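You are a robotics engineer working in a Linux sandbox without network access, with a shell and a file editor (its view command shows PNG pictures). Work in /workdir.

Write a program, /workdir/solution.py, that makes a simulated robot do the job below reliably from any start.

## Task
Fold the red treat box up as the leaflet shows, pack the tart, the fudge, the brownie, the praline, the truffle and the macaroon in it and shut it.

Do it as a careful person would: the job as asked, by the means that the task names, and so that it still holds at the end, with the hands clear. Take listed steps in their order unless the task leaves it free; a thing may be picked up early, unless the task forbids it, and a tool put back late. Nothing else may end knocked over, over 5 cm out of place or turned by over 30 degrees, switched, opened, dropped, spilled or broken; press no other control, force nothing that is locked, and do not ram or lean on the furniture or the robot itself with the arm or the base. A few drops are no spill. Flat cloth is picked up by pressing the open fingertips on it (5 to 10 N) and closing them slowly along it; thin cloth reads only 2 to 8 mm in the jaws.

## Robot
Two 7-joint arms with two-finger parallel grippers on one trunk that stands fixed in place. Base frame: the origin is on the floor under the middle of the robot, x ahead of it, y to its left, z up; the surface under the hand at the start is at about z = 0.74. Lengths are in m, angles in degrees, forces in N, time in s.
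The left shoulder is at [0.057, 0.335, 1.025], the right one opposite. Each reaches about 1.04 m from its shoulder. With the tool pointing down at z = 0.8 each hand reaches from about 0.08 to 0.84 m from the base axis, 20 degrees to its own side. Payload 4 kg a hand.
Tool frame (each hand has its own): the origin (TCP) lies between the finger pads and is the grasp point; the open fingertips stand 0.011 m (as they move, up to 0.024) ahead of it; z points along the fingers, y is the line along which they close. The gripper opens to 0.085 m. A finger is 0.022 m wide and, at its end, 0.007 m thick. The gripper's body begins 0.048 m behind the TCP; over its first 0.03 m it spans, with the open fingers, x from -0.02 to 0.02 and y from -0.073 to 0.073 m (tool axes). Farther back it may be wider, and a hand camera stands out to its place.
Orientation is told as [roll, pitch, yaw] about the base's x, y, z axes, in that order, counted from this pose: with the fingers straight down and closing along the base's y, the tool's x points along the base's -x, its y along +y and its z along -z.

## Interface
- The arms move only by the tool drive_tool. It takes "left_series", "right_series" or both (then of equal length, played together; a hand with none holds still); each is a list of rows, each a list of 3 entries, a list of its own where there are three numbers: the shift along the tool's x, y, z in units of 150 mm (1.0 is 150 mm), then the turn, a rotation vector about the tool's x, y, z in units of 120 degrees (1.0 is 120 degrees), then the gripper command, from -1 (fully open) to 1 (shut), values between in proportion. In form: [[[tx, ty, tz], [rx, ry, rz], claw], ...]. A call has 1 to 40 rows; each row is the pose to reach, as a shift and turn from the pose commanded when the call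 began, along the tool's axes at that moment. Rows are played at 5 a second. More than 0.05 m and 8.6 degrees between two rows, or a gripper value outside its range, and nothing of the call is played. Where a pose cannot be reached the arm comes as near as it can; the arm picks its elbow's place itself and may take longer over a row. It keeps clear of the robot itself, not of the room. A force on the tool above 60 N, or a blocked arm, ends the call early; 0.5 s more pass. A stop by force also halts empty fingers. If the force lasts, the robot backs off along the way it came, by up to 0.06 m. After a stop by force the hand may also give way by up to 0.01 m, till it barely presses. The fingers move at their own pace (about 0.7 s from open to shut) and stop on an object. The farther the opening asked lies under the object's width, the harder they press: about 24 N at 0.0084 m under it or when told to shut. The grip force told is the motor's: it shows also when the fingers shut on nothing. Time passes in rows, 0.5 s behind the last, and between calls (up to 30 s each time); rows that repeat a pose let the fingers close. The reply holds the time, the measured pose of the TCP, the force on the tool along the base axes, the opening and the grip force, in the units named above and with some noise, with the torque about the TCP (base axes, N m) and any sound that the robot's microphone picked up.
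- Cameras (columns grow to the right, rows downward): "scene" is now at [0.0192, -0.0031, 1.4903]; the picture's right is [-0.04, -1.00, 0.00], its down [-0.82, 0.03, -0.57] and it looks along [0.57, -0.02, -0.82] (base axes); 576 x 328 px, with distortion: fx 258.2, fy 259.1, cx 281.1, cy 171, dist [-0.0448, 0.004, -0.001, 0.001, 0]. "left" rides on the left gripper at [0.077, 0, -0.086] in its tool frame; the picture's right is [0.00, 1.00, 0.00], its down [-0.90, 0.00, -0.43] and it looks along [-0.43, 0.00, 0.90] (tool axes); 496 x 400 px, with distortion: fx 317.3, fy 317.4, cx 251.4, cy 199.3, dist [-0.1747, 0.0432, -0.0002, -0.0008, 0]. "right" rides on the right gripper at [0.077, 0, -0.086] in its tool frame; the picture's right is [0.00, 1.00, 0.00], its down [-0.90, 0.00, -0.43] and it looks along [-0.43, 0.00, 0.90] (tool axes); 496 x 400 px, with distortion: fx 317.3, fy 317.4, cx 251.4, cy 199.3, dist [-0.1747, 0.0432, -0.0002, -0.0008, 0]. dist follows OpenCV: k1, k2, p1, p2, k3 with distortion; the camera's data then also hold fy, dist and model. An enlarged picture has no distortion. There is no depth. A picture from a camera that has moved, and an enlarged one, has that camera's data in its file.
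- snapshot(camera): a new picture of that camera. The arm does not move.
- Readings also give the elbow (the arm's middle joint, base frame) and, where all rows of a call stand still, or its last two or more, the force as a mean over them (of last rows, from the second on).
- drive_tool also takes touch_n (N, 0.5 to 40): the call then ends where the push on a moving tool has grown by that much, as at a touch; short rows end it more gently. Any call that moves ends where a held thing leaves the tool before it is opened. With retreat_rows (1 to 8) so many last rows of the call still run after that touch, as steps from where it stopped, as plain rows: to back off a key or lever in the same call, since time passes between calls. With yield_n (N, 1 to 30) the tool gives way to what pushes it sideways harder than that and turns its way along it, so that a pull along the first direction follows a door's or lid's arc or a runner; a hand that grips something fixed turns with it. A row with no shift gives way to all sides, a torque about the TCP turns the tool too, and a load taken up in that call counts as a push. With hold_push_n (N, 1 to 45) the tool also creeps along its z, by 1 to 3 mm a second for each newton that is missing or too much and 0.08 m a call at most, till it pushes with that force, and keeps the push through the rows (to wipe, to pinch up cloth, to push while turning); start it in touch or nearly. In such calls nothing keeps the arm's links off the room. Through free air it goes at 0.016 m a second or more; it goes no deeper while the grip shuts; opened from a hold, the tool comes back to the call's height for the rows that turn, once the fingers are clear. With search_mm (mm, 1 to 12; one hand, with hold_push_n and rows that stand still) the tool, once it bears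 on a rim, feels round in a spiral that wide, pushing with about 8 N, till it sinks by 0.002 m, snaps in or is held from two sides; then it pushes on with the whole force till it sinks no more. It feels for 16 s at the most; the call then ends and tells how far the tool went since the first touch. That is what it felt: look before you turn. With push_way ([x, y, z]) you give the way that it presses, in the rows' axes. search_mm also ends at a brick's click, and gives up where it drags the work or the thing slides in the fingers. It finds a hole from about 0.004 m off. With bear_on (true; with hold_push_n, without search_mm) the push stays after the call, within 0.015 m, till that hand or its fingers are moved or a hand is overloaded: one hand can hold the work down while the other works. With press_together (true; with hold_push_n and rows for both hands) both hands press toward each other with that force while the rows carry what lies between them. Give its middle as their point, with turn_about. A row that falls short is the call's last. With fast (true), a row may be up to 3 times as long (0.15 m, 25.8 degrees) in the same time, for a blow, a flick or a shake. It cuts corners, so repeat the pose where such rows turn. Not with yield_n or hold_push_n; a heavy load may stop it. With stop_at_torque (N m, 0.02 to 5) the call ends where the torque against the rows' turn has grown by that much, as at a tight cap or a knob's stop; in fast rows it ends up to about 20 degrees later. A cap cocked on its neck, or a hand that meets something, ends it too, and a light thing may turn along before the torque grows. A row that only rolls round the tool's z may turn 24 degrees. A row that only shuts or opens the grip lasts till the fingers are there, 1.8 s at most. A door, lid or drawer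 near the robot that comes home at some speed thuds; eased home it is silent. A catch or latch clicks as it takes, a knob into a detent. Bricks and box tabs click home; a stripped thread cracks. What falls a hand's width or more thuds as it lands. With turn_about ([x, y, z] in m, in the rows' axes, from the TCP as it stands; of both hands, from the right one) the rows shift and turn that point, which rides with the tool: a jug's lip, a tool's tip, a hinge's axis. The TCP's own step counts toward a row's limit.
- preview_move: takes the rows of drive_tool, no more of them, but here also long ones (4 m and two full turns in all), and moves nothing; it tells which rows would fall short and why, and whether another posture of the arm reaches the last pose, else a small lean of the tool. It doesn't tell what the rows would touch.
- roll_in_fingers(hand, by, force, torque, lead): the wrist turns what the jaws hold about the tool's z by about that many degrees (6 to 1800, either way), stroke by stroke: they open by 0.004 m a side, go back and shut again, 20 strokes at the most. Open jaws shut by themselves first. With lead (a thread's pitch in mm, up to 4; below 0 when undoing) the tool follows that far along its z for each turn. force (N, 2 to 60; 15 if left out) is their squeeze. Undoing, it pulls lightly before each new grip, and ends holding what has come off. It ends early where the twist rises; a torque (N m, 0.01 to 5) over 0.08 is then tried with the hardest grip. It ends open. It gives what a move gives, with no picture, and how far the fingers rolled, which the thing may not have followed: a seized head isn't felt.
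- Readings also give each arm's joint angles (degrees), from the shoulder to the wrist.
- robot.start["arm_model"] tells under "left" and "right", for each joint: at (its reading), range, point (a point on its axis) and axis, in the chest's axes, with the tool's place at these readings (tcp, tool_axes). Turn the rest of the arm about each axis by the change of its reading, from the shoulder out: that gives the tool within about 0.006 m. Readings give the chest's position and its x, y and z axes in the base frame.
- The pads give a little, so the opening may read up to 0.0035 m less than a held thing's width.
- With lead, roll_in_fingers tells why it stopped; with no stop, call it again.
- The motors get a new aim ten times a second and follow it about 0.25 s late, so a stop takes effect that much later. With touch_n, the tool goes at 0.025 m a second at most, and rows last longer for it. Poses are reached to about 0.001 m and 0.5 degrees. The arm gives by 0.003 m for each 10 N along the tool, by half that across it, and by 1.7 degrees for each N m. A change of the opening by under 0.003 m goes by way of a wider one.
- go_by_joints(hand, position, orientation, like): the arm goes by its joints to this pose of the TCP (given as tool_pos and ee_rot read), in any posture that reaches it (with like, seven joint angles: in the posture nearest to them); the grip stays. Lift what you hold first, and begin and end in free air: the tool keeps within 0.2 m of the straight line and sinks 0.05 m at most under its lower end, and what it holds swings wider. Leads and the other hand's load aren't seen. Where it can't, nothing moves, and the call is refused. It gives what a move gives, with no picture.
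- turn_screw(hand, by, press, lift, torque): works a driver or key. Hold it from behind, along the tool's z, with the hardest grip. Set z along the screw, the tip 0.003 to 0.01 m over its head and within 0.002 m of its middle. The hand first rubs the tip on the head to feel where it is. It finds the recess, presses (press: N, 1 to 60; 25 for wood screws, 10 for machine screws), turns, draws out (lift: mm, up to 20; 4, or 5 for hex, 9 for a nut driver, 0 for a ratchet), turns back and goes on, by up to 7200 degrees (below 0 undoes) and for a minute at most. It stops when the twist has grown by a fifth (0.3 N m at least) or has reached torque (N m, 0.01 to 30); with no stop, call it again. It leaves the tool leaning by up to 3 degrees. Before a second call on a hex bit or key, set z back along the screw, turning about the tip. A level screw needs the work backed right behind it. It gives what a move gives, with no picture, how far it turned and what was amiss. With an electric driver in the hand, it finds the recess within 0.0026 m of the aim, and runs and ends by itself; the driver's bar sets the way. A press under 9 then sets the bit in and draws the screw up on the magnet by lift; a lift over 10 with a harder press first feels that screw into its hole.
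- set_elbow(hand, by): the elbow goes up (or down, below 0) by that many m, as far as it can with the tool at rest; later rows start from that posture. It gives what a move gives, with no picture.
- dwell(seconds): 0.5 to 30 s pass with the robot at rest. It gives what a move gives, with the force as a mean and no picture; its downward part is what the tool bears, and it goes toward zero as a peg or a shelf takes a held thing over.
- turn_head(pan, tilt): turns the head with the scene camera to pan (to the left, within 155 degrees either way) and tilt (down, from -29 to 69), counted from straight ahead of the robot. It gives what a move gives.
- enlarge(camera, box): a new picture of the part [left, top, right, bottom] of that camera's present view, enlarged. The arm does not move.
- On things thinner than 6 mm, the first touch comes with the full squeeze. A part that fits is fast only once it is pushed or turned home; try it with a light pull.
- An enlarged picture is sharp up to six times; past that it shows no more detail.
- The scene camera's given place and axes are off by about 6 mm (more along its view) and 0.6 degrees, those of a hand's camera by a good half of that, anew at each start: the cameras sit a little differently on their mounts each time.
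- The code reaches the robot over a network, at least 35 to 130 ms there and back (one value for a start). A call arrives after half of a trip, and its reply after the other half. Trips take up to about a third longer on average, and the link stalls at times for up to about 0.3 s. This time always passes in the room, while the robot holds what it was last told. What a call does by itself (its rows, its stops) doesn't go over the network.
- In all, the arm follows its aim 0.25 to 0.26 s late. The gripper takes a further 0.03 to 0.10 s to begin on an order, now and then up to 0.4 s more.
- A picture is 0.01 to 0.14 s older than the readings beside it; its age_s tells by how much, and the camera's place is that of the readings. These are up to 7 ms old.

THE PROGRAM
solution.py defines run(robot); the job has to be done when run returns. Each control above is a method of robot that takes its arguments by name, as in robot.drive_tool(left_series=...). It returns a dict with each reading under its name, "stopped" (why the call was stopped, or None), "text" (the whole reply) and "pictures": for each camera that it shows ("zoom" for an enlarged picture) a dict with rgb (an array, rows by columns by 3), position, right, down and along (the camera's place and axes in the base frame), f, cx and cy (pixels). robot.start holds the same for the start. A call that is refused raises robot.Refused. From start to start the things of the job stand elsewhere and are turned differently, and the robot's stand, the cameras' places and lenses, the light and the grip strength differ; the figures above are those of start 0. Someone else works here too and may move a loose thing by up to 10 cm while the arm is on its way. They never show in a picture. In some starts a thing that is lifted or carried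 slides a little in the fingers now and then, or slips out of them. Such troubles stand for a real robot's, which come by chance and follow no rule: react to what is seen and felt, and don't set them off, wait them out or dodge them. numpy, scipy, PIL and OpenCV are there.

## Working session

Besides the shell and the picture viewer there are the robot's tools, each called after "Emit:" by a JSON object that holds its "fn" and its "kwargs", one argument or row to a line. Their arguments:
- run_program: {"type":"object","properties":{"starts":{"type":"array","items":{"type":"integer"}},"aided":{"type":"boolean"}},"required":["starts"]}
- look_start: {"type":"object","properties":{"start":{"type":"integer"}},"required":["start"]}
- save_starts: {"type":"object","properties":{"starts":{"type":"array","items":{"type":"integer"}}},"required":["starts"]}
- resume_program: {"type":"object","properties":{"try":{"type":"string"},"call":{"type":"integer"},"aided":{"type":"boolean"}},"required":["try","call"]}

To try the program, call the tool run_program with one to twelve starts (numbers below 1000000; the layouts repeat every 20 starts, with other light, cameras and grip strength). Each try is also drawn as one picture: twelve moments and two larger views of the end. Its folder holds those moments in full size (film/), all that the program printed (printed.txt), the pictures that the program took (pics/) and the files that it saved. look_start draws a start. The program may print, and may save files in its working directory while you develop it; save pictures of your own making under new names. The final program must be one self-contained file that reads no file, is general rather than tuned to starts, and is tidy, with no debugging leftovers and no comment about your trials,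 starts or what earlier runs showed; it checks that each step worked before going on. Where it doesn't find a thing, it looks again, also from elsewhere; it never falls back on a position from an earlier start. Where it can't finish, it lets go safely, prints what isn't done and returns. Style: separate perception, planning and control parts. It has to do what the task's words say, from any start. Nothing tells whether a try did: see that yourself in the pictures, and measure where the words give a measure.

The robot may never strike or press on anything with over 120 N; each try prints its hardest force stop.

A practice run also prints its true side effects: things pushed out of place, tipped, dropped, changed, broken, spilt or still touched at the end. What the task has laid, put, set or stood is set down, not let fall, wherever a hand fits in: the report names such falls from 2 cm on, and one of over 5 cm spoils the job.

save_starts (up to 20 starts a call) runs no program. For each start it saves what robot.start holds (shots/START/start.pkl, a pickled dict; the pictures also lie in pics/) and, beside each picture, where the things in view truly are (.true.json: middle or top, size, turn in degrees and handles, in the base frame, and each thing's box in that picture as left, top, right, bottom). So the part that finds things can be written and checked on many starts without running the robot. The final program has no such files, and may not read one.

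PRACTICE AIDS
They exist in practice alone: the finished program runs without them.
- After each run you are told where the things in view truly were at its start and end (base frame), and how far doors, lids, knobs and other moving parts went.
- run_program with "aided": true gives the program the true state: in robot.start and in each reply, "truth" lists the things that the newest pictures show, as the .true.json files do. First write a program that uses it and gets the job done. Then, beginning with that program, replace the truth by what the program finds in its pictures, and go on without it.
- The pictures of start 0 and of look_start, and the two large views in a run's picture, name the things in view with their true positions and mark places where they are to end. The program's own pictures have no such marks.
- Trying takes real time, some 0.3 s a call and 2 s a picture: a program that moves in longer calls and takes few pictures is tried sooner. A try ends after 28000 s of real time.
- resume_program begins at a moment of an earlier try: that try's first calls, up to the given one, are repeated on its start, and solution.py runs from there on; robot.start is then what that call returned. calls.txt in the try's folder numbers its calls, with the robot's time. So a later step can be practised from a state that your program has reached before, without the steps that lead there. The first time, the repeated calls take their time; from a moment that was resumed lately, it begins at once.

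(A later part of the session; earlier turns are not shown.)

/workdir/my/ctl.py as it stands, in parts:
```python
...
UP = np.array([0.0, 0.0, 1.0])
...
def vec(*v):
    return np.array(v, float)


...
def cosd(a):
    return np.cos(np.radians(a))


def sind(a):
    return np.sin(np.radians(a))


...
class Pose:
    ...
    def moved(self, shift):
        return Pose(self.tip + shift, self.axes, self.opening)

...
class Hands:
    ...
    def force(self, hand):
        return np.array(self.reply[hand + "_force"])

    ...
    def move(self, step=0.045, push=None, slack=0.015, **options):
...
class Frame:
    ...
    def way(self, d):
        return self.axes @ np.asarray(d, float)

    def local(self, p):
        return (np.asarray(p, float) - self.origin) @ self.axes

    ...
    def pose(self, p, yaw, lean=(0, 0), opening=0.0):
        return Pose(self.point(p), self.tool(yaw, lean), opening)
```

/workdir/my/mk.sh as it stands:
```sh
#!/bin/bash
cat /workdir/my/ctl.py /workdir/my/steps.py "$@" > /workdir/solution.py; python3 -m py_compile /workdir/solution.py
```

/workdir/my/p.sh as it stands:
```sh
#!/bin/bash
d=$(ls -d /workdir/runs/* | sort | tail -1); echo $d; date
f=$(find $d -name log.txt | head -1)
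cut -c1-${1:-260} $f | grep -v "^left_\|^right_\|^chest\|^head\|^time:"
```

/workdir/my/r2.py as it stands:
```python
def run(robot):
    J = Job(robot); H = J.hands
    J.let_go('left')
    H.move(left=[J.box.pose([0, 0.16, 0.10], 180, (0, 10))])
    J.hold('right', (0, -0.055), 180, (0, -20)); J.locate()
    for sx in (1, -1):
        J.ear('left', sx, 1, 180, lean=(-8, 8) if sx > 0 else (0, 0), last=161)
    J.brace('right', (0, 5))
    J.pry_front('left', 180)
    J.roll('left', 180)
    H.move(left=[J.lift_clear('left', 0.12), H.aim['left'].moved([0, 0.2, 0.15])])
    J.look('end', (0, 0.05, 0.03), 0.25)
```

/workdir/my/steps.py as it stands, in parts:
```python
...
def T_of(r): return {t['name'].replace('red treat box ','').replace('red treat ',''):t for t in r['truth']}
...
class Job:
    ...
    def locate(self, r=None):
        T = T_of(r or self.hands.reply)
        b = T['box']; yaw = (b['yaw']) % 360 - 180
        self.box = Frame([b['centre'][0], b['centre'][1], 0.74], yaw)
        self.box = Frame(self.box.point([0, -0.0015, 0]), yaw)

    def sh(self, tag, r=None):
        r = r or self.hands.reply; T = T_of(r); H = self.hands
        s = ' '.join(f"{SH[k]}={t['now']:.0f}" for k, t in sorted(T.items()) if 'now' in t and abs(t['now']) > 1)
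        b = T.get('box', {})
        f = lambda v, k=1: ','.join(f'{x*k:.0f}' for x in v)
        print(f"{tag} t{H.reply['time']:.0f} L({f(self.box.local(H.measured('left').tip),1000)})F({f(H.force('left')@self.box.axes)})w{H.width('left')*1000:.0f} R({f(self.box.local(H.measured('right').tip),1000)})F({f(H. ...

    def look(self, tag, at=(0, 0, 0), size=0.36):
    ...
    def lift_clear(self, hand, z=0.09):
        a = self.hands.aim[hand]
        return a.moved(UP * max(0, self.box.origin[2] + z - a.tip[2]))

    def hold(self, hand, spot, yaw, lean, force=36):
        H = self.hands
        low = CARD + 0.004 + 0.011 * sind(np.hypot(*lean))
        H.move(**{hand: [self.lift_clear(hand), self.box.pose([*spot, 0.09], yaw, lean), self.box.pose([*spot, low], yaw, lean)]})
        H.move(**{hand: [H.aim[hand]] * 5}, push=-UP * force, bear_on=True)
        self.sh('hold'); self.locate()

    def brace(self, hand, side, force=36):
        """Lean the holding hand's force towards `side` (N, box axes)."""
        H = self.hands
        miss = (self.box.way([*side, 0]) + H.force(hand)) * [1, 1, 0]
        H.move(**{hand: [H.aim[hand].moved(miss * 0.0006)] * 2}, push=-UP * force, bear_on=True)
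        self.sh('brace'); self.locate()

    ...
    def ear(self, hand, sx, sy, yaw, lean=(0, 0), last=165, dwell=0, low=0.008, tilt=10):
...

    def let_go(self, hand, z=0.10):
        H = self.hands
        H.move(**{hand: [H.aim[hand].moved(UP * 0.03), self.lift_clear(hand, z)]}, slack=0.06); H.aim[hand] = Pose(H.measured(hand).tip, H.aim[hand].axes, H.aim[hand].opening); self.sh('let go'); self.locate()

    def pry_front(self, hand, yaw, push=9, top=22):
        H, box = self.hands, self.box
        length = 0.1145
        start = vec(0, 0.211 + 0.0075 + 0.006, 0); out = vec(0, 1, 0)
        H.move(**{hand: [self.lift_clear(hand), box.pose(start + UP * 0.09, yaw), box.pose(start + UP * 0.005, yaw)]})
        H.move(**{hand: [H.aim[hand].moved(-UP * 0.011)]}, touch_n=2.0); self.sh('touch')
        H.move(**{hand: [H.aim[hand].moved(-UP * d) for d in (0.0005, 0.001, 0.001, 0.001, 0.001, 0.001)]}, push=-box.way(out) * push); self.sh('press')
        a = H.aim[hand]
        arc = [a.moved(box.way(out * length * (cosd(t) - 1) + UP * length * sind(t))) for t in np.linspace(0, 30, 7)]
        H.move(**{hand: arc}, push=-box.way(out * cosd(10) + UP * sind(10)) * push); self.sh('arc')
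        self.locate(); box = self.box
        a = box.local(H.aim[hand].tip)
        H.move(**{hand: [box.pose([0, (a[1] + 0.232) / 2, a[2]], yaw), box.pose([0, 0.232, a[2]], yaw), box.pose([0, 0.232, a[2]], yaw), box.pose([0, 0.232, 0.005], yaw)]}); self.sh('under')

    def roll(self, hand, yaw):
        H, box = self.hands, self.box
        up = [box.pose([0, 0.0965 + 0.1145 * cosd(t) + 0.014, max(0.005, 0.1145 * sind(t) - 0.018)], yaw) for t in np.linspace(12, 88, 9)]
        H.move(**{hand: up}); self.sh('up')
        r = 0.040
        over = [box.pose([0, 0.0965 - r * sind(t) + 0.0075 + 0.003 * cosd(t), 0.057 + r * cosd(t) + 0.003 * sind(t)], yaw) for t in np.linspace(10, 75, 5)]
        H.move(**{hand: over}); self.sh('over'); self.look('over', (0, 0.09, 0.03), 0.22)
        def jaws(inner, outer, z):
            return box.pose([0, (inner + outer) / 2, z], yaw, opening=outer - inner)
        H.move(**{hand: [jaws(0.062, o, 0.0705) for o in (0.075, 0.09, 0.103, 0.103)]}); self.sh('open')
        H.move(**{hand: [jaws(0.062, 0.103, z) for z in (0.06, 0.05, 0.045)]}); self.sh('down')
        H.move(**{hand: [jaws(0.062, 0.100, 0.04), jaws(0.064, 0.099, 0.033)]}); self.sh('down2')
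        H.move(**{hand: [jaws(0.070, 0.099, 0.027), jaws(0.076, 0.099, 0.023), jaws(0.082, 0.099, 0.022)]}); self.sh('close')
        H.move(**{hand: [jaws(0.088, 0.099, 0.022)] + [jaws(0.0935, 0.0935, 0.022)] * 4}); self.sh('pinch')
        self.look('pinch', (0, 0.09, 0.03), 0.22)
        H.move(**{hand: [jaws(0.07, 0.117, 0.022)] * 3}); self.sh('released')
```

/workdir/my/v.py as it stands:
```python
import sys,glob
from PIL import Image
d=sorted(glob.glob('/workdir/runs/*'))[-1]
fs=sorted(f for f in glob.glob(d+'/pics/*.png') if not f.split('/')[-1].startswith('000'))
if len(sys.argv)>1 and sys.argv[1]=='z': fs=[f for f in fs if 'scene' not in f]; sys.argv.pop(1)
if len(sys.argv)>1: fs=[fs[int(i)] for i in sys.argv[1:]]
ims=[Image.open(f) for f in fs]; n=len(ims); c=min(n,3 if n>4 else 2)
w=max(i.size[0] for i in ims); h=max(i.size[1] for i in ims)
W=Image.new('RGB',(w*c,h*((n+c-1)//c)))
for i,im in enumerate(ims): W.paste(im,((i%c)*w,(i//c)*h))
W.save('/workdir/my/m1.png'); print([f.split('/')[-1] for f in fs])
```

```bash
cd /workdir && sh my/p.sh; python3 my/v.py z
```

```text
/workdir/runs/020_start17
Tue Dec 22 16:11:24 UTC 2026
let go t88 L(-4,67,69)F(-1,1,-1)w0 R(-71,-131,94)F(-1,-1,-0)w0 | lfe=-18 ls=85 rbe=95 rfe=-12 rs=83 | box(-3,5,1) -179.0 0
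hold t94 L(-0,158,105)F(-1,-0,0)w0 R(1,-55,2)F(-9,-1,36)w0 | lbe=86 ls=85 rbe=95 rs=83 | box(0,0,1) -179.0 0
ear50 t99 L(71,131,14)F(0,0,-0)w0 R(2,-55,2)F(-8,-2,36)w0 | lbe=86 lfe=49 ls=90 rbe=95 | box(0,0,1) -179.0 0
ear t101 L(65,59,7)F(-1,0,1)w0 R(2,-55,3)F(-8,-2,35)w0 | lbe=86 lfe=158 ls=86 rbe=95 rs=83 | box(1,-0,1) -179.0 0
ear back t103 L(72,129,95)F(-0,-0,0)w0 R(2,-55,3)F(-7,-2,36)w0 | lbe=86 lfe=80 ls=85 rbe=95 rs=83 | box(1,-0,1) -179.0 0
ear50 t108 L(-69,132,13)F(-2,1,1)w0 R(1,-55,3)F(-6,-2,36)w0 | lbe=86 ls=85 rbe=95 rfe=50 | box(0,1,1) -179.0 0
ear t110 L(-66,60,6)F(1,2,0)w0 R(2,-55,3)F(-7,-1,35)w0 | lbe=86 ls=85 rbe=95 rfe=161 rs=86 | box(0,1,1) -179.0 0
ear back t112 L(-68,128,98)F(1,-0,0)w0 R(2,-55,3)F(-8,-3,35)w0 | lbe=86 ls=85 rbe=95 rfe=82 rs=83 | box(0,1,1) -179.0 0
brace t113 L(-68,127,97)F(-0,1,-1)w0 R(1,-56,3)F(-0,-1,36)w0 | lbe=86 ls=85 rbe=95 rfe=82 rs=83 | box(0,0,1) -179.0 0
touch t116 L(-3,228,0)F(-0,-0,0)w0 R(2,-56,3)F(-0,-1,34)w0 | lbe=86 ls=85 rbe=95 rs=83 | box(0,0,1) -179.0 0
press t117 L(-2,218,0)F(0,9,3)w0 R(2,-56,3)F(-2,-2,33)w0 | lbe=86 ls=85 rbe=95 rs=83 | box(0,0,1) -179.0 0
arc t119 L(-3,195,56)F(1,-0,-1)w0 R(2,-56,3)F(-1,-2,35)w0 | fw=1 lbe=86 ls=85 rbe=95 rs=83 | box(0,0,1) -179.0 0
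under t121 L(0,234,5)F(-1,0,-0)w0 R(2,-56,3)F(-1,-2,34)w0 | fw=1 lbe=86 ls=85 rbe=95 rs=83 | box(0,0,1) -179.0 0
up t124 L(0,114,98)F(-0,0,0)w0 R(2,-56,3)F(-1,-2,34)w0 | fw=1 lbe=86 lfe=80 ls=85 rbe=95 rfe=82 rs=83 | box(0,0,1) -179.0 0
over t126 L(-1,66,70)F(1,-0,-0)w0 R(2,-56,3)F(-0,-1,35)w0 | fw=1 lbe=86 lfe=80 ls=85 rbe=95 rfe=82 rs=83 | box(0,0,1) -179.0 0
LOOK over t126 L(-1,66,70)F(1,-0,-0)w0 R(2,-56,3)F(-0,-1,35)w0 | fw=1 lbe=86 lfe=80 ls=85 rbe=95 rfe=82 rs=83 | box(0,0,1) -179.0 0
open t127 L(1,83,71)F(-1,0,1)w42 R(2,-56,3)F(-1,-1,34)w0 | fw=1 lbe=86 lfe=80 ls=85 rbe=95 rfe=82 rs=83 | box(0,0,1) -179.0 0
down t129 L(-1,82,44)F(-1,0,-0)w42 R(2,-56,3)F(-2,-1,35)w0 | fw=1 lbe=86 lfe=80 ls=85 rbe=95 rfe=82 rs=83 | box(0,0,1) -179.0 0
down2 t130 L(0,82,33)F(-0,0,0)w35 R(2,-56,3)F(-1,-2,35)w0 | fw=1 lbe=86 lfe=80 ls=85 rbe=95 rfe=82 rs=83 | box(0,0,1) -179.0 0
close t131 L(0,90,23)F(0,-0,-0)w17 R(2,-56,3)F(-1,-2,34)w0 | fw=1 lbe=86 lfe=80 ls=85 rbe=95 rfe=82 rs=83 | box(0,0,1) -179.0 0
pinch t133 L(-0,94,21)F(1,1,-0)w0 R(2,-56,3)F(0,-1,34)w0 | lbe=86 lfe=80 ls=85 rbe=95 rfe=82 rs=83 | box(0,0,1) -179.0 0
LOOK pinch t133 L(-0,94,21)F(1,1,-0)w0 R(2,-56,3)F(0,-1,34)w0 | lbe=86 lfe=80 ls=85 rbe=95 rfe=82 rs=83 | box(0,0,1) -179.0 0
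released t134 L(-0,93,21)F(-0,-1,-0)w47 R(2,-56,3)F(-1,-2,35)w0 | lbe=86 lfe=80 ls=85 rbe=95 rfe=82 rs=83 | box(0,0,1) -179.0 0
LOOK end t137 L(3,292,171)F(-1,-0,-0)w47 R(2,-56,3)F(-1,-1,34)w0 | lbe=86 lfe=80 ls=85 rbe=95 rfe=82 rs=83 | box(0,0,1) -179.0 0
['084_zoom.png', '091_zoom.png', '094_zoom.png']
```

```bash
cd /workdir && python3 - <<'E'
s=open('my/steps.py').read()
old=s[s.index("    def pry_front"):s.index("    def roll(")]
new='''    def pry_front(self, hand, yaw, push=9, top=30):
        H, box = self.hands, self.box
        length = 0.1145
        start = vec(0, 0.211 + 0.011 + 0.006, 0); out = vec(0, 1, 0)
        H.move(**{hand: [self.lift_clear(hand), box.pose(start + UP * 0.09, yaw), box.pose(start + UP * 0.005, yaw)]})
        H.move(**{hand: [H.aim[hand].moved(-UP * 0.011)]}, touch_n=2.0); self.sh('touch')
        H.move(**{hand: [H.aim[hand].moved(-UP * d) for d in (0.0005, 0.001, 0.001, 0.001, 0.001, 0.001)]}, push=-box.way(out) * push); self.sh('press')
        a = H.aim[hand]
        arc = [a.moved(box.way(out * length * (cosd(t) - 1) + UP * length * sind(t))) for t in np.linspace(0, top, 7)]
        H.move(**{hand: arc}, push=-box.way(out * cosd(10) + UP * sind(10)) * push); self.sh('arc')
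        self.locate(); box = self.box
        ok = H.force(hand) @ box.way(out) > 3
        a = box.local(H.aim[hand].tip)
        H.move(**{hand: [box.pose([0, (a[1] + 0.232) / 2, a[2]], yaw), box.pose([0, 0.232, a[2]], yaw), box.pose([0, 0.232, a[2]], yaw)]}, slack=0.03)
        H.move(**{hand: [box.pose([0, 0.232, 0.005], 180)]}); self.sh('under')
        return ok

'''
s=s.replace(old,new)
open('my/steps.py','w').write(s)
s=open('my/r2.py').read()
s=s.replace("    J.pry_front('left', 180)\n","    for yaw, push in ((270, 10), (270, 15), (90, 15)):\n        if J.pry_front('left', yaw, push): break\n    else: return\n")
open('my/r2.py','w').write(s)
E
my/mk.sh my/r2.py
```

```text
(no output)
```

Emit:
{"fn": "resume_program", "kwargs": {
  "try": "017_start17",
  "call": 41,
  "aided": true
}}

```text
start 17: the program ran to its end; ended at 141 s after 32 calls; force stops 0; side effects: treats is still touched; picture: runs/021_start17/film.png
truly, at the start (base frame, m): red treat box middle [0.527, -0.206, 0.741], turned -180.0 degrees; tart middle [0.404, 0.087, 0.749], turned 153.0 degrees; red treat box inside top [0.527, -0.208, 0.743], turned -180.0 degrees; fudge middle [0.56, 0.177, 0.749], turned -145.0 degrees; brownie middle [0.401, 0.225, 0.749], turned -163.0 degrees; praline middle [0.539, 0.277, 0.748], turned 130.0 degrees; truffle middle [0.619, 0.058, 0.753], turned -115.0 degrees; macaroon middle [0.625, 0.31, 0.752], turned 7.0 degrees; red treat box front wall middle [0.527, -0.082, 0.741], turned to -0.0 degrees (shut 90.0, open 0.0); red treat box wall top middle [0.527, -0.051, 0.741], turned to -0.0 degrees (shut 90.0, open 0.0); red treat box right side middle [0.408, -0.207, 0.741], turned to 0.0 degrees (shut 90.0, open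 0.0); red treat box right front ear middle [0.408, -0.084, 0.741], turned to -0.0 degrees (shut 90.0, open 0.0); red treat box left side middle [0.647, -0.206, 0.741], turned to 0.0 degrees (shut 90.0, open 0.0); red treat box inner wall middle [0.526, -0.021, 0.741], turned to -0.0 degrees (shut 90.0, open 0.0); red treat box left front ear middle [0.646, -0.083, 0.741], turned to -0.0 degrees (shut 90.0, open 0.0); red treat box back wall middle [0.528, -0.331, 0.741], turned to -0.0 degrees (shut 90.0, open 0.0)
truly, at the end (base frame, m): red treat box middle [0.528, -0.203, 0.741], turned -179.0 degrees; tart middle [0.404, 0.087, 0.749], turned 153.0 degrees; red treat box inside top [0.528, -0.205, 0.743], turned -179.0 degrees; fudge middle [0.56, 0.177, 0.749], turned -145.0 degrees; brownie middle [0.401, 0.225, 0.749], turned -163.0 degrees; praline middle [0.539, 0.277, 0.748], turned 130.0 degrees; truffle middle [0.619, 0.058, 0.753], turned -115.0 degrees; macaroon middle [0.625, 0.31, 0.752], turned 7.0 degrees; red treat box back wall middle [0.53, -0.327, 0.742], turned to 0.3 degrees (shut 90.0, open 0.0); red treat box left back ear middle [0.595, -0.297, 0.772], turned to 86.5 degrees (shut 90.0, open 0.0); red treat box right back ear middle [0.464, -0.295, 0.772], turned to 94.8 degrees (shut 90.0, open 0.0); red treat box left side middle [0.622, -0.202, 0.769], turned to 84.2 degrees (shut 90.0, open 0.0); red treat box right side middle [0.433, -0.205, 0.769], turned to 83.3 degrees (shut 90.0, open 0.0); red treat box left front ear middle [0.592, -0.106, 0.772], turned to 83.6 degrees (shut 90.0, open 0.0); red treat box right front ear middle [0.461, -0.107, 0.772], turned to 81.7 degrees (shut 90.0, open 0.0); red treat box lid middle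 [0.532, -0.446, 0.742], turned to -0.4 degrees (shut 90.0, open 0.0)
truly, parts that move: red treat box front wall turns from 90 (shut) to 0 (open) degrees: -0 at the start, -0 to 15.4 on the way, 0.8 at the end; red treat box wall top turns from 90 (shut) to 0 (open) degrees: -0 at the start, -0.9 to 14.8 on the way, -0.9 at the end; red treat box right side turns from 90 (shut) to 0 (open) degrees: 0 at the start, 0 to 85.5 on the way, 83.3 at the end; red treat box right front ear turns from 90 (shut) to 0 (open) degrees: -0 at the start, -12.3 to 159.1 on the way, 81.7 at the end; red treat box left side turns from 90 (shut) to 0 (open) degrees: 0 at the start, 0 to 91.1 on the way, 84.2 at the end; red treat box inner wall turns from 90 (shut) to 0 (open) degrees: -0 at the start, -0.7 to 13.6 on the way, -0.7 at the end; red treat box left front ear turns from 90 (shut) to 0 (open) degrees: -0 at the start, -18.5 to 159.7 on the way, 83.6 at the end; red treat box back wall turns from 90 (shut) to 0 (open) degrees: -0 at the start, -0 to 0.3 on the way, 0.3 at the end
```

```bash
cd /workdir && sh my/p.sh | tail -n +10; python3 my/v.py z
```

```text
ear back t111 L(-68,129,97)F(0,-1,-0)w0 R(2,-54,3)F(-6,-2,36)w0 | lbe=86 ls=84 rbe=95 rfe=82 rs=83 | box(0,1,1) -179.0 0
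brace t112 L(-68,128,97)F(1,0,0)w0 R(2,-55,3)F(-2,-4,35)w0 | lbe=86 ls=84 rbe=95 rfe=82 rs=83 | box(0,0,1) -179.0 0
touch t117 L(-3,232,1)F(0,1,1)w0 R(2,-55,3)F(-2,-3,36)w0 | lbe=86 ls=84 rbe=95 rs=83 | box(0,0,1) -179.0 0
press t119 L(-3,224,0)F(-4,9,5)w0 R(2,-55,3)F(-2,-4,36)w0 | lbe=86 ls=84 rbe=95 rs=83 | box(0,0,1) -179.0 0
arc t121 L(-3,207,56)F(-2,7,2)w0 R(2,-55,3)F(-2,-3,36)w0 | fw=15 iw=14 lbe=86 ls=84 rbe=95 rs=83 wt=15 | box(0,0,1) -179.0 0
under t125 L(1,232,4)F(-0,-0,-0)w0 R(2,-55,3)F(-2,-3,35)w0 | lbe=86 ls=84 rbe=95 rs=83 | box(0,0,1) -179.0 0
up t127 L(-0,114,97)F(0,1,0)w0 R(2,-55,3)F(-1,-4,36)w0 | lbe=86 lfe=84 ls=84 rbe=95 rfe=82 rs=83 | box(0,0,1) -179.0 0
over t130 L(0,67,71)F(0,-0,1)w0 R(2,-55,3)F(-2,-4,35)w0 | lbe=86 lfe=84 ls=84 rbe=95 rfe=82 rs=83 | box(0,0,1) -179.0 0
LOOK over t130 L(0,67,71)F(0,-0,1)w0 R(2,-55,3)F(-2,-4,35)w0 | lbe=86 lfe=84 ls=84 rbe=95 rfe=82 rs=83 | box(0,0,1) -179.0 0
open t131 L(-0,83,71)F(1,0,1)w42 R(2,-55,3)F(-2,-4,35)w0 | lbe=86 lfe=84 ls=84 rbe=95 rfe=82 rs=83 | box(0,0,1) -179.0 0
down t132 L(-0,83,44)F(1,-0,1)w42 R(2,-55,3)F(-2,-3,34)w0 | lbe=86 lfe=84 ls=84 rbe=95 rfe=82 rs=83 | box(0,0,1) -179.0 0
down2 t134 L(-1,81,33)F(-1,-0,-0)w35 R(2,-55,3)F(-1,-3,34)w0 | lbe=86 lfe=84 ls=84 rbe=95 rfe=82 rs=83 | box(0,0,1) -179.0 0
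close t135 L(1,91,22)F(-0,1,0)w17 R(2,-55,3)F(-2,-2,35)w0 | lbe=86 lfe=84 ls=84 rbe=95 rfe=82 rs=83 | box(0,0,1) -179.0 0
pinch t137 L(-1,93,22)F(1,0,-0)w0 R(2,-55,3)F(-2,-3,35)w0 | lbe=86 lfe=84 ls=84 rbe=95 rfe=82 rs=83 | box(0,0,1) -179.0 0
LOOK pinch t137 L(-1,93,22)F(1,0,-0)w0 R(2,-55,3)F(-2,-3,35)w0 | lbe=86 lfe=84 ls=84 rbe=95 rfe=82 rs=83 | box(0,0,1) -179.0 0
released t138 L(0,93,22)F(-0,-1,0)w47 R(2,-55,3)F(-2,-3,35)w0 | lbe=86 lfe=84 ls=84 rbe=95 rfe=82 rs=83 | box(0,0,1) -179.0 0
LOOK end t141 L(4,291,172)F(-0,-1,0)w47 R(2,-55,3)F(-1,-3,36)w0 | lbe=86 lfe=84 ls=84 rbe=95 rfe=82 rs=83 | box(0,0,1) -179.0 0
['085_zoom.png', '092_zoom.png', '095_zoom.png']
```

```bash
cd /workdir
python3 - <<'E'
s=open('my/steps.py').read()
old=s[s.index("        a = box.local(H.aim[hand].tip)\n        H.move(**{hand: [box.pose([0, (a[1]"):s.index("        def jaws(")]
new='''        if not ok: H.move(**{hand: [H.aim[hand].moved(box.way(out) * 0.035)]}, slack=0.03)
        return ok

    def roll(self, hand, yaw):
        H, box = self.hands, self.box
        up = [box.pose([0, 0.0965 + 0.112 * cosd(t) + 0.015, 0.112 * sind(t) - lag], yaw + 90) for t, lag in ((38, 0.001), (46, 0.003), (54, 0.006), (62, 0.009))]
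        H.move(**{hand: up}); self.sh('up')
        up = [box.pose([0, 0.0965 + 0.112 * cosd(t) + 0.0135, 0.112 * sind(t) - lag], yaw + 90) for t, lag in ((70, 0.012), (78, 0.014), (86, 0.016))]
        H.move(**{hand: up}); self.sh('up')
        r = 0.040
        over = [box.pose([0, 0.0965 - r * sind(t) + 0.011 + 0.003 * cosd(t), 0.057 + r * cosd(t) + 0.003 * sind(t)], yaw + 90) for t in np.linspace(10, 75, 5)]
        H.move(**{hand: over}); self.sh('over')
        H.move(**{hand: [box.pose([0, 0.066, 0.0705], yaw)]}); self.sh('rolled'); self.look('over', (0, 0.09, 0.03), 0.22)
'''
s=s.replace(old,new)
open('my/steps.py','w').write(s)
E
my/mk.sh my/r2.py
```

```text
(no output)
```

Emit:
{"fn": "resume_program", "kwargs": {
  "try": "017_start17",
  "call": 41,
  "aided": true
}}

```text
start 17: the program ran to its end; ended at 139 s after 32 calls; force stops 0; side effects: treats is still touched; picture: runs/022_start17/film.png
truly, at the start (base frame, m): red treat box middle [0.527, -0.206, 0.741], turned -180.0 degrees; tart middle [0.404, 0.087, 0.749], turned 153.0 degrees; red treat box inside top [0.527, -0.208, 0.743], turned -180.0 degrees; fudge middle [0.56, 0.177, 0.749], turned -145.0 degrees; brownie middle [0.401, 0.225, 0.749], turned -163.0 degrees; praline middle [0.539, 0.277, 0.748], turned 130.0 degrees; truffle middle [0.619, 0.058, 0.753], turned -115.0 degrees; macaroon middle [0.625, 0.31, 0.752], turned 7.0 degrees; red treat box front wall middle [0.527, -0.082, 0.741], turned to -0.0 degrees (shut 90.0, open 0.0); red treat box wall top middle [0.527, -0.051, 0.741], turned to -0.0 degrees (shut 90.0, open 0.0); red treat box right side middle [0.408, -0.207, 0.741], turned to 0.0 degrees (shut 90.0, open 0.0); red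 treat box right front ear middle [0.408, -0.084, 0.741], turned to -0.0 degrees (shut 90.0, open 0.0); red treat box left side middle [0.647, -0.206, 0.741], turned to 0.0 degrees (shut 90.0, open 0.0); red treat box inner wall middle [0.526, -0.021, 0.741], turned to -0.0 degrees (shut 90.0, open 0.0); red treat box left front ear middle [0.646, -0.083, 0.741], turned to -0.0 degrees (shut 90.0, open 0.0); red treat box back wall middle [0.528, -0.331, 0.741], turned to -0.0 degrees (shut 90.0, open 0.0)
truly, at the end (base frame, m): red treat box middle [0.528, -0.203, 0.741], turned -179.0 degrees; tart middle [0.404, 0.087, 0.749], turned 153.0 degrees; red treat box inside top [0.528, -0.205, 0.743], turned -179.0 degrees; fudge middle [0.56, 0.177, 0.749], turned -145.0 degrees; brownie middle [0.401, 0.225, 0.749], turned -163.0 degrees; praline middle [0.539, 0.277, 0.748], turned 130.0 degrees; truffle middle [0.619, 0.058, 0.753], turned -115.0 degrees; macaroon middle [0.625, 0.31, 0.752], turned 7.0 degrees; red treat box back wall middle [0.53, -0.327, 0.742], turned to 0.3 degrees (shut 90.0, open 0.0); red treat box left back ear middle [0.595, -0.297, 0.772], turned to 86.5 degrees (shut 90.0, open 0.0); red treat box right back ear middle [0.464, -0.295, 0.772], turned to 94.8 degrees (shut 90.0, open 0.0); red treat box left side middle [0.622, -0.202, 0.769], turned to 84.2 degrees (shut 90.0, open 0.0); red treat box right side middle [0.433, -0.205, 0.769], turned to 83.3 degrees (shut 90.0, open 0.0); red treat box left front ear middle [0.592, -0.106, 0.772], turned to 83.6 degrees (shut 90.0, open 0.0); red treat box right front ear middle [0.461, -0.107, 0.772], turned to 81.7 degrees (shut 90.0, open 0.0); red treat box lid middle [0.532,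 -0.446, 0.742], turned to -0.4 degrees (shut 90.0, open 0.0)
truly, parts that move: red treat box front wall turns from 90 (shut) to 0 (open) degrees: -0 at the start, -0 to 15.4 on the way, 0.7 at the end; red treat box wall top turns from 90 (shut) to 0 (open) degrees: -0 at the start, -0.7 to 14.8 on the way, -0.7 at the end; red treat box right side turns from 90 (shut) to 0 (open) degrees: 0 at the start, 0 to 85.5 on the way, 83.3 at the end; red treat box right front ear turns from 90 (shut) to 0 (open) degrees: -0 at the start, -12.3 to 159.1 on the way, 81.7 at the end; red treat box left side turns from 90 (shut) to 0 (open) degrees: 0 at the start, 0 to 91.1 on the way, 84.2 at the end; red treat box inner wall turns from 90 (shut) to 0 (open) degrees: -0 at the start, -0.8 to 13.6 on the way, -0.8 at the end; red treat box left front ear turns from 90 (shut) to 0 (open) degrees: -0 at the start, -18.5 to 159.7 on the way, 83.6 at the end; red treat box back wall turns from 90 (shut) to 0 (open) degrees: -0 at the start, -0 to 0.3 on the way, 0.3 at the end
```

```bash
cd /workdir && sh my/p.sh | tail -n +12; python3 my/v.py z
```

```text
touch t117 L(-3,232,1)F(0,1,1)w0 R(2,-55,3)F(-2,-3,36)w0 | lbe=86 ls=84 rbe=95 rs=83 | box(0,0,1) -179.0 0
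press t119 L(-3,224,0)F(-4,9,5)w0 R(2,-55,3)F(-2,-4,36)w0 | lbe=86 ls=84 rbe=95 rs=83 | box(0,0,1) -179.0 0
arc t121 L(-3,207,56)F(-2,7,2)w0 R(2,-55,3)F(-2,-3,36)w0 | fw=15 iw=14 lbe=86 ls=84 rbe=95 rs=83 wt=15 | box(0,0,1) -179.0 0
up t122 L(0,159,90)F(-0,-0,-0)w0 R(2,-55,3)F(-3,-3,35)w0 | lbe=86 ls=84 rbe=95 rs=83 | box(0,0,1) -179.0 0
up t124 L(1,118,97)F(0,0,-0)w0 R(2,-55,3)F(-2,-3,35)w0 | lbe=86 lfe=84 ls=84 rbe=95 rfe=82 rs=83 | box(0,0,1) -179.0 0
over t125 L(-1,70,70)F(-0,1,-0)w0 R(2,-55,3)F(-2,-4,35)w0 | lbe=86 lfe=84 ls=84 rbe=95 rfe=82 rs=83 | box(0,0,1) -179.0 0
rolled t128 L(0,66,71)F(1,-0,-0)w0 R(2,-55,3)F(-2,-3,35)w0 | lbe=86 lfe=84 ls=84 rbe=95 rfe=82 rs=83 | box(0,0,1) -179.0 0
LOOK over t128 L(0,66,71)F(1,-0,-0)w0 R(2,-55,3)F(-2,-3,35)w0 | lbe=86 lfe=84 ls=84 rbe=95 rfe=82 rs=83 | box(0,0,1) -179.0 0
open t129 L(-0,83,70)F(-1,0,-1)w41 R(2,-55,3)F(-3,-4,35)w0 | lbe=86 lfe=84 ls=84 rbe=95 rfe=82 rs=83 | box(0,0,1) -179.0 0
down t131 L(1,82,45)F(-0,-0,-0)w41 R(2,-55,3)F(-3,-3,36)w0 | lbe=86 lfe=84 ls=84 rbe=95 rfe=82 rs=83 | box(0,0,1) -179.0 0
down2 t132 L(-1,82,32)F(0,0,-0)w35 R(2,-55,3)F(-1,-3,36)w0 | lbe=86 lfe=84 ls=84 rbe=95 rfe=82 rs=83 | box(0,0,1) -179.0 0
close t133 L(1,90,23)F(1,1,0)w17 R(2,-55,3)F(-2,-3,36)w0 | lbe=86 lfe=84 ls=84 rbe=95 rfe=82 rs=83 | box(0,0,1) -179.0 0
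pinch t135 L(-0,94,22)F(-0,0,-0)w0 R(2,-55,3)F(-2,-3,34)w0 | lbe=86 lfe=84 ls=84 rbe=95 rfe=82 rs=83 | box(0,0,1) -179.0 0
LOOK pinch t135 L(-0,94,22)F(-0,0,-0)w0 R(2,-55,3)F(-2,-3,34)w0 | lbe=86 lfe=84 ls=84 rbe=95 rfe=82 rs=83 | box(0,0,1) -179.0 0
released t136 L(-0,94,22)F(1,-1,-0)w47 R(2,-55,3)F(-3,-3,36)w0 | lbe=86 lfe=84 ls=84 rbe=95 rfe=82 rs=83 | box(0,0,1) -179.0 0
LOOK end t139 L(4,292,172)F(-1,-0,0)w47 R(2,-55,3)F(-3,-3,35)w0 | lbe=86 lfe=84 ls=84 rbe=95 rfe=82 rs=83 | box(0,0,1) -179.0 0
['085_zoom.png', '092_zoom.png', '095_zoom.png']
```

```bash
cd /workdir && python3 - <<'E'
s=open('my/steps.py').read()
old=s[s.index("        H.move(**{hand: arc}, push=-box.way(out * cosd(10)"):s.index("        r = 0.040\n        over")]
new='''        H.move(**{hand: arc}, push=-box.way(out * cosd(15) + UP * sind(15)) * push); self.sh('arc')
        self.locate(); box = self.box
        a = box.local(H.aim[hand].tip)
        H.move(**{hand: [box.pose([0, a[1] + (0.236 - a[1]) * k, a[2] - d], yaw) for k, d in ((0.25, 0.008), (0.5, 0.016), (0.75, 0.024), (1, 0.03), (1, 0.03))]}, slack=0.03)
        H.move(**{hand: [box.pose([0, 0.232, 0.02], yaw), box.pose([0, 0.226, 0.003], yaw)]}); self.sh('under')
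        self.look('under', (0, 0.15, 0.0), 0.2)
        T = T_of(H.reply)
        return sum(T[k]['now'] * w for k, w in (('front wall', 2), ('wall top', 1), ('inner wall', 1)) if k in T) > 10 or not 'front wall' in T

    def roll(self, hand, yaw):
        H, box = self.hands, self.box
        def at(t, radius=0.108):
            return box.pose([0, 0.0965 + radius * cosd(t) + 0.012, max(0.003, 0.112 * sind(t) - 0.018)], yaw + 90)
        H.move(**{hand: [at(t) for t in (11, 15, 20, 26, 32, 40)]}); self.sh('up')
        H.move(**{hand: [at(t) for t in (48, 56, 64, 72, 80, 87)]}); self.sh('up')
'''
s=s.replace(old,new).replace("push=9, top=30","push=9, top=48").replace("for t in np.linspace(0, top, 7)]\n        H.move(**{hand: arc}, push=-box.way(out * cosd(15)","for t in np.linspace(0, top, 8)]\n        H.move(**{hand: arc}, push=-box.way(out * cosd(15)")
open('my/steps.py','w').write(s)
s=open('my/r2.py').read()
s=s.replace("((270, 10), (270, 15), (90, 15))","((270, 7), (270, 11))").replace("    J.brace('right', (0, 5))\n","    J.brace('right', (0, 5)); J.look('f', (0, 0.15, 0), 0.2)\n")
open('my/r2.py','w').write(s)
E
my/mk.sh my/r2.py
```

```text
(no output)
```

Emit:
{"fn": "resume_program", "kwargs": {
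  "try": "017_start17",
  "call": 41,
  "aided": true
}}

```text
start 17: the program ran to its end; ended at 153 s after 43 calls; force stops 0; side effects: treats is still touched; picture: runs/023_start17/film.png
truly, at the start (base frame, m): red treat box middle [0.527, -0.206, 0.741], turned -180.0 degrees; tart middle [0.404, 0.087, 0.749], turned 153.0 degrees; red treat box inside top [0.527, -0.208, 0.743], turned -180.0 degrees; fudge middle [0.56, 0.177, 0.749], turned -145.0 degrees; brownie middle [0.401, 0.225, 0.749], turned -163.0 degrees; praline middle [0.539, 0.277, 0.748], turned 130.0 degrees; truffle middle [0.619, 0.058, 0.753], turned -115.0 degrees; macaroon middle [0.625, 0.31, 0.752], turned 7.0 degrees; red treat box front wall middle [0.527, -0.082, 0.741], turned to -0.0 degrees (shut 90.0, open 0.0); red treat box wall top middle [0.527, -0.051, 0.741], turned to -0.0 degrees (shut 90.0, open 0.0); red treat box right side middle [0.408, -0.207, 0.741], turned to 0.0 degrees (shut 90.0, open 0.0); red treat box right front ear middle [0.408, -0.084, 0.741], turned to -0.0 degrees (shut 90.0, open 0.0); red treat box left side middle [0.647, -0.206, 0.741], turned to 0.0 degrees (shut 90.0, open 0.0); red treat box inner wall middle [0.526, -0.021, 0.741], turned to -0.0 degrees (shut 90.0, open 0.0); red treat box left front ear middle [0.646, -0.083, 0.741], turned to -0.0 degrees (shut 90.0, open 0.0); red treat box back wall middle [0.528, -0.331, 0.741], turned to -0.0 degrees (shut 90.0, open 0.0)
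truly, at the end (base frame, m): red treat box middle [0.528, -0.203, 0.741], turned -179.0 degrees; tart middle [0.404, 0.087, 0.749], turned 153.0 degrees; red treat box inside top [0.528, -0.205, 0.743], turned -179.0 degrees; fudge middle [0.56, 0.177, 0.749], turned -145.0 degrees; brownie middle [0.401, 0.225, 0.749], turned -163.0 degrees; praline middle [0.539, 0.277, 0.748], turned 130.0 degrees; truffle middle [0.619, 0.058, 0.753], turned -115.0 degrees; macaroon middle [0.625, 0.31, 0.752], turned 7.0 degrees; red treat box back wall middle [0.53, -0.327, 0.742], turned to 0.3 degrees (shut 90.0, open 0.0); red treat box left back ear middle [0.593, -0.297, 0.77], turned to 86.5 degrees (shut 90.0, open 0.0); red treat box right back ear middle [0.466, -0.295, 0.771], turned to 94.8 degrees (shut 90.0, open 0.0); red treat box left side middle [0.621, -0.202, 0.769], turned to 87.9 degrees (shut 90.0, open 0.0); red treat box right side middle [0.435, -0.205, 0.769], turned to 86.7 degrees (shut 90.0, open 0.0); red treat box left front ear middle [0.59, -0.107, 0.77], turned to 85.6 degrees (shut 90.0, open 0.0); red treat box right front ear middle [0.463, -0.108, 0.771], turned to 84.7 degrees (shut 90.0, open 0.0); red treat box front wall middle [0.526, -0.089, 0.763], turned to 51.2 degrees (shut 90.0, open 0.0)
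truly, parts that move: red treat box front wall turns from 90 (shut) to 0 (open) degrees: -0 at the start, -0 to 91.6 on the way, 51.2 at the end; red treat box wall top turns from 90 (shut) to 0 (open) degrees: -0 at the start, -1 to 56.5 on the way, 49.5 at the end; red treat box right side turns from 90 (shut) to 0 (open) degrees: 0 at the start, 0 to 86.7 on the way, 86.7 at the end; red treat box right front ear turns from 90 (shut) to 0 (open) degrees: -0 at the start, -12.3 to 160.7 on the way, 84.7 at the end; red treat box left side turns from 90 (shut) to 0 (open) degrees: 0 at the start, 0 to 91.1 on the way, 87.9 at the end; red treat box inner wall turns from 90 (shut) to 0 (open) degrees: -0 at the start, -0.7 to 113.8 on the way, 101.9 at the end; red treat box left front ear turns from 90 (shut) to 0 (open) degrees: -0 at the start, -18.5 to 159.1 on the way, 85.6 at the end; red treat box back wall turns from 90 (shut) to 0 (open) degrees: -0 at the start, -0 to 0.3 on the way, 0.3 at the end
```

```bash
cd /workdir && sh my/p.sh | tail -n +12; python3 my/v.py z
```

```text
LOOK f t112 L(-69,128,98)F(1,0,0)w0 R(2,-55,3)F(-2,-4,35)w0 | lbe=86 ls=84 rbe=95 rfe=82 rs=83 | box(0,0,1) -179.0 0
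touch t117 L(-3,231,1)F(0,1,1)w0 R(2,-55,3)F(-2,-3,36)w0 | lbe=86 ls=84 rbe=95 rfe=82 rs=83 | box(0,0,1) -179.0 0
press t119 L(-2,224,0)F(-3,7,4)w0 R(2,-55,3)F(-2,-4,36)w0 | lbe=86 ls=84 rbe=95 rfe=82 rs=83 | box(0,0,1) -179.0 0
arc t121 L(-2,182,85)F(-0,0,-0)w0 R(2,-55,3)F(-2,-3,36)w0 | fw=1 lbe=86 ls=84 rbe=95 rfe=82 rs=83 | box(0,0,1) -179.0 0
under t124 L(1,227,4)F(-0,-0,-0)w0 R(2,-55,3)F(-2,-3,35)w0 | fw=1 lbe=86 lfe=84 ls=84 rbe=95 rs=83 | box(0,0,1) -179.0 0
LOOK under t124 L(1,227,4)F(-0,-0,-0)w0 R(2,-55,3)F(-2,-3,35)w0 | fw=1 lbe=86 lfe=84 ls=84 rbe=95 rs=83 | box(0,0,1) -179.0 0
touch t127 L(-0,228,-0)F(0,1,3)w0 R(2,-55,3)F(-2,-4,35)w0 | fw=1 lbe=86 ls=84 rbe=95 rfe=82 rs=83 | box(0,0,1) -179.0 0
press t128 L(-1,223,-0)F(-4,12,8)w0 R(2,-55,3)F(-1,-2,35)w0 | fw=1 lbe=86 ls=84 rbe=95 rfe=82 rs=83 | box(0,0,1) -179.0 0
arc t131 L(-1,181,85)F(-0,4,1)w0 R(2,-55,3)F(-1,-3,35)w0 | fw=36 iw=12 lbe=86 ls=84 rbe=95 rfe=82 rs=83 wt=17 | box(0,0,1) -179.0 0
under t133 L(-1,226,2)F(1,1,-0)w0 R(2,-55,3)F(-3,-3,36)w0 | fw=11 lbe=86 ls=84 rbe=95 rfe=82 rs=83 wt=4 | box(0,0,1) -179.0 0
LOOK under t133 L(-1,226,2)F(1,1,-0)w0 R(2,-55,3)F(-3,-3,36)w0 | fw=11 lbe=86 ls=84 rbe=95 rfe=82 rs=83 wt=4 | box(0,0,1) -179.0 0
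up t135 L(1,193,55)F(-1,3,1)w0 R(2,-55,3)F(-1,-3,35)w0 | fw=33 iw=7 lbe=86 lfe=84 ls=84 rbe=95 rs=83 wt=12 | box(0,0,1) -179.0 0
up t137 L(0,115,95)F(1,1,1)w0 R(2,-55,3)F(-2,-2,35)w0 | fw=80 iw=6 lbe=86 lfe=88 ls=84 rbe=95 rfe=88 wt=11 | box(0,0,1) -179.0 0
over t139 L(0,69,73)F(-1,4,4)w0 R(2,-55,3)F(-1,-4,34)w0 | fw=92 iw=15 lbe=86 lfe=104 ls=84 rbe=95 rfe=100 wt=53 | box(0,0,1) -179.0 0
rolled t141 L(1,64,73)F(1,1,3)w0 R(2,-55,3)F(-1,-4,35)w0 | fw=91 iw=13 lbe=86 lfe=99 ls=84 rbe=95 rfe=99 wt=56 | box(0,0,1) -179.0 0
LOOK over t141 L(1,64,73)F(1,1,3)w0 R(2,-55,3)F(-1,-4,35)w0 | fw=91 iw=13 lbe=86 lfe=99 ls=84 rbe=95 rfe=99 wt=56 | box(0,0,1) -179.0 0
open t143 L(0,81,73)F(0,1,2)w42 R(2,-55,3)F(-1,-3,35)w0 | fw=91 iw=12 lbe=86 lfe=97 ls=84 rbe=95 rfe=99 wt=56 | box(0,0,1) -179.0 0
down t144 L(0,80,47)F(1,-1,6)w43 R(2,-55,3)F(-1,-3,36)w0 | fw=91 iw=61 lbe=86 lfe=95 ls=84 rbe=95 rfe=95 wt=51 | box(0,0,1) -179.0 0
down2 t145 L(0,80,39)F(-3,3,12)w38 R(2,-55,3)F(-1,-4,36)w0 | fw=91 iw=80 lbe=86 lfe=93 ls=85 rbe=95 rfe=93 wt=48 | box(0,0,1) -179.0 0
close t146 L(1,87,34)F(-2,2,19)w25 R(2,-55,3)F(-2,-3,35)w0 | fw=90 iw=101 lbe=86 lfe=91 ls=85 rbe=95 rfe=91 wt=46 | box(0,0,1) -179.0 0
pinch t148 L(1,92,28)F(-1,3,11)w15 R(2,-55,3)F(-1,-2,35)w0 | fw=90 iw=114 lbe=86 lfe=90 ls=87 rbe=95 rfe=90 wt=55 | box(0,0,1) -179.0 0
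LOOK pinch t148 L(1,92,28)F(-1,3,11)w15 R(2,-55,3)F(-1,-2,35)w0 | fw=90 iw=114 lbe=86 lfe=90 ls=87 rbe=95 rfe=90 wt=55 | box(0,0,1) -179.0 0
released t150 L(-1,93,19)F(-1,-3,0)w48 R(2,-55,3)F(-1,-3,35)w0 | fw=88 iw=102 lbe=86 lfe=89 ls=88 rbe=95 rfe=89 wt=50 | box(0,0,1) -179.0 0
LOOK end t153 L(6,293,168)F(0,-1,-0)w47 R(2,-55,3)F(-2,-3,35)w0 | fw=51 lbe=86 lfe=86 ls=88 rbe=95 rfe=85 rs=87 | box(0,0,1) -179.0 0
['075_zoom.png', '083_zoom.png', '092_zoom.png', '098_zoom.png', '104_zoom.png', '108_zoom.png']
```

```bash
cd /workdir
python3 - <<'E'
s=open('my/steps.py').read()
old=s[s.index("    def roll("):s.index("    def let_go") if s.index("    def let_go")>s.index("    def roll(") else None]
new='''    def upright(self, hand, sx, y, yaw, lean=(0, 0)):
        H, box = self.hands, self.box
        at = lambda x, z: box.pose([sx * x, y, z], yaw, lean)
        H.move(**{hand: [self.lift_clear(hand), at(0.125, 0.09), at(0.125, 0.035), at(0.108, 0.035), at(0.1015, 0.035), at(0.1015, 0.035)]}); self.sh('upright')
        H.move(**{hand: [at(0.108, 0.035), at(0.12, 0.035), at(0.12, 0.09)]}); self.sh('upright off')

    def raise_front(self, hand, yaw):
        H, box = self.hands, self.box
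        def at(t, spin=90, radius=0.108, lag=0.018):
            return box.pose([0, 0.0965 + radius * cosd(t) + 0.012 + (90 - spin) * 0.00006, max(0.003, 0.112 * sind(t) - lag)], yaw + spin)
        H.move(**{hand: [at(t) for t in (11, 15, 20, 26, 32, 40, 48, 56)]}); self.sh('up')
        H.move(**{hand: [at(64, 65, lag=0.022), at(72, 40, lag=0.027), at(79, 15, lag=0.032), at(84, 0, lag=0.036)]}); self.sh('up')

    def roll(self, hand, yaw, r=0.022, gap=0.020, outer=0.100):
        H, box = self.hands, self.box
        over = [box.pose([0, 0.0965 - r * sind(t) + 0.0075 + 0.005 * cosd(t), 0.057 + r * cosd(t) + 0.002 * sind(t)], yaw) for t in np.linspace(10, 70, 5)]
        H.move(**{hand: over}); self.sh('over')
        def jaws(inner, outer, z):
            return box.pose([0, (inner + outer) / 2, z], yaw, opening=outer - inner)
        inner = outer - gap
        H.move(**{hand: [jaws(inner + 0.002, inner + 0.010, 0.064), jaws(inner, outer + 0.001, 0.063), jaws(inner, outer + 0.001, 0.063)]}); self.sh('open')
        H.move(**{hand: [jaws(inner, outer + 0.001, z) for z in (0.059, 0.056, 0.056, 0.056)]}); self.sh('flat')
        for z in (0.050, 0.043, 0.036, 0.028):
            H.move(**{hand: [jaws(inner, outer, z + 0.003), jaws(inner, outer, z)]}, slack=0.025); self.sh('down')
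        H.move(**{hand: [jaws(inner + 0.004, outer - 0.001, 0.025), jaws(0.088, 0.099, 0.022)]}, slack=0.025); self.sh('close')
        H.move(**{hand: [jaws(0.0935, 0.0935, 0.020)] * 4}, slack=0.025); self.sh('pinch')
        self.look('pinch', (0, 0.09, 0.03), 0.22)
        H.move(**{hand: [jaws(0.07, 0.117, 0.024)] * 3}); self.sh('released')
'''
s=s.replace(old,new).replace("        self.look('under', (0, 0.15, 0.0), 0.2)\n","")
open('my/steps.py','w').write(s)
E
cat > my/r2.py <<'E'
def run(robot):
    J = Job(robot); H = J.hands
    J.let_go('left')
    H.move(left=[J.box.pose([0, 0.16, 0.10], 180, (0, 10))])
    J.hold('right', (0, -0.055), 180, (0, -20)); J.locate()
    for sx in (1, -1):
        J.ear('left', sx, 1, 180, lean=(-8, 8) if sx > 0 else (0, 0), last=161)
        J.upright('left', sx, 0.07, 180, (0, 12))
    J.brace('right', (0, 5)); J.look('f', (0, 0.15, 0), 0.2)
    for yaw, push in ((270, 11), (270, 14)):
        if J.pry_front('left', yaw, push): break
    else: return
    J.raise_front('left', 180); J.look('f', (0, 0.1, 0.04), 0.2)
    J.roll('left', 180)
    H.move(left=[J.lift_clear('left', 0.12), H.aim['left'].moved([0, 0.2, 0.15])])
    J.look('end', (0, 0.05, 0.03), 0.25)
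E
my/mk.sh my/r2.py
```

```text
(no output)
```

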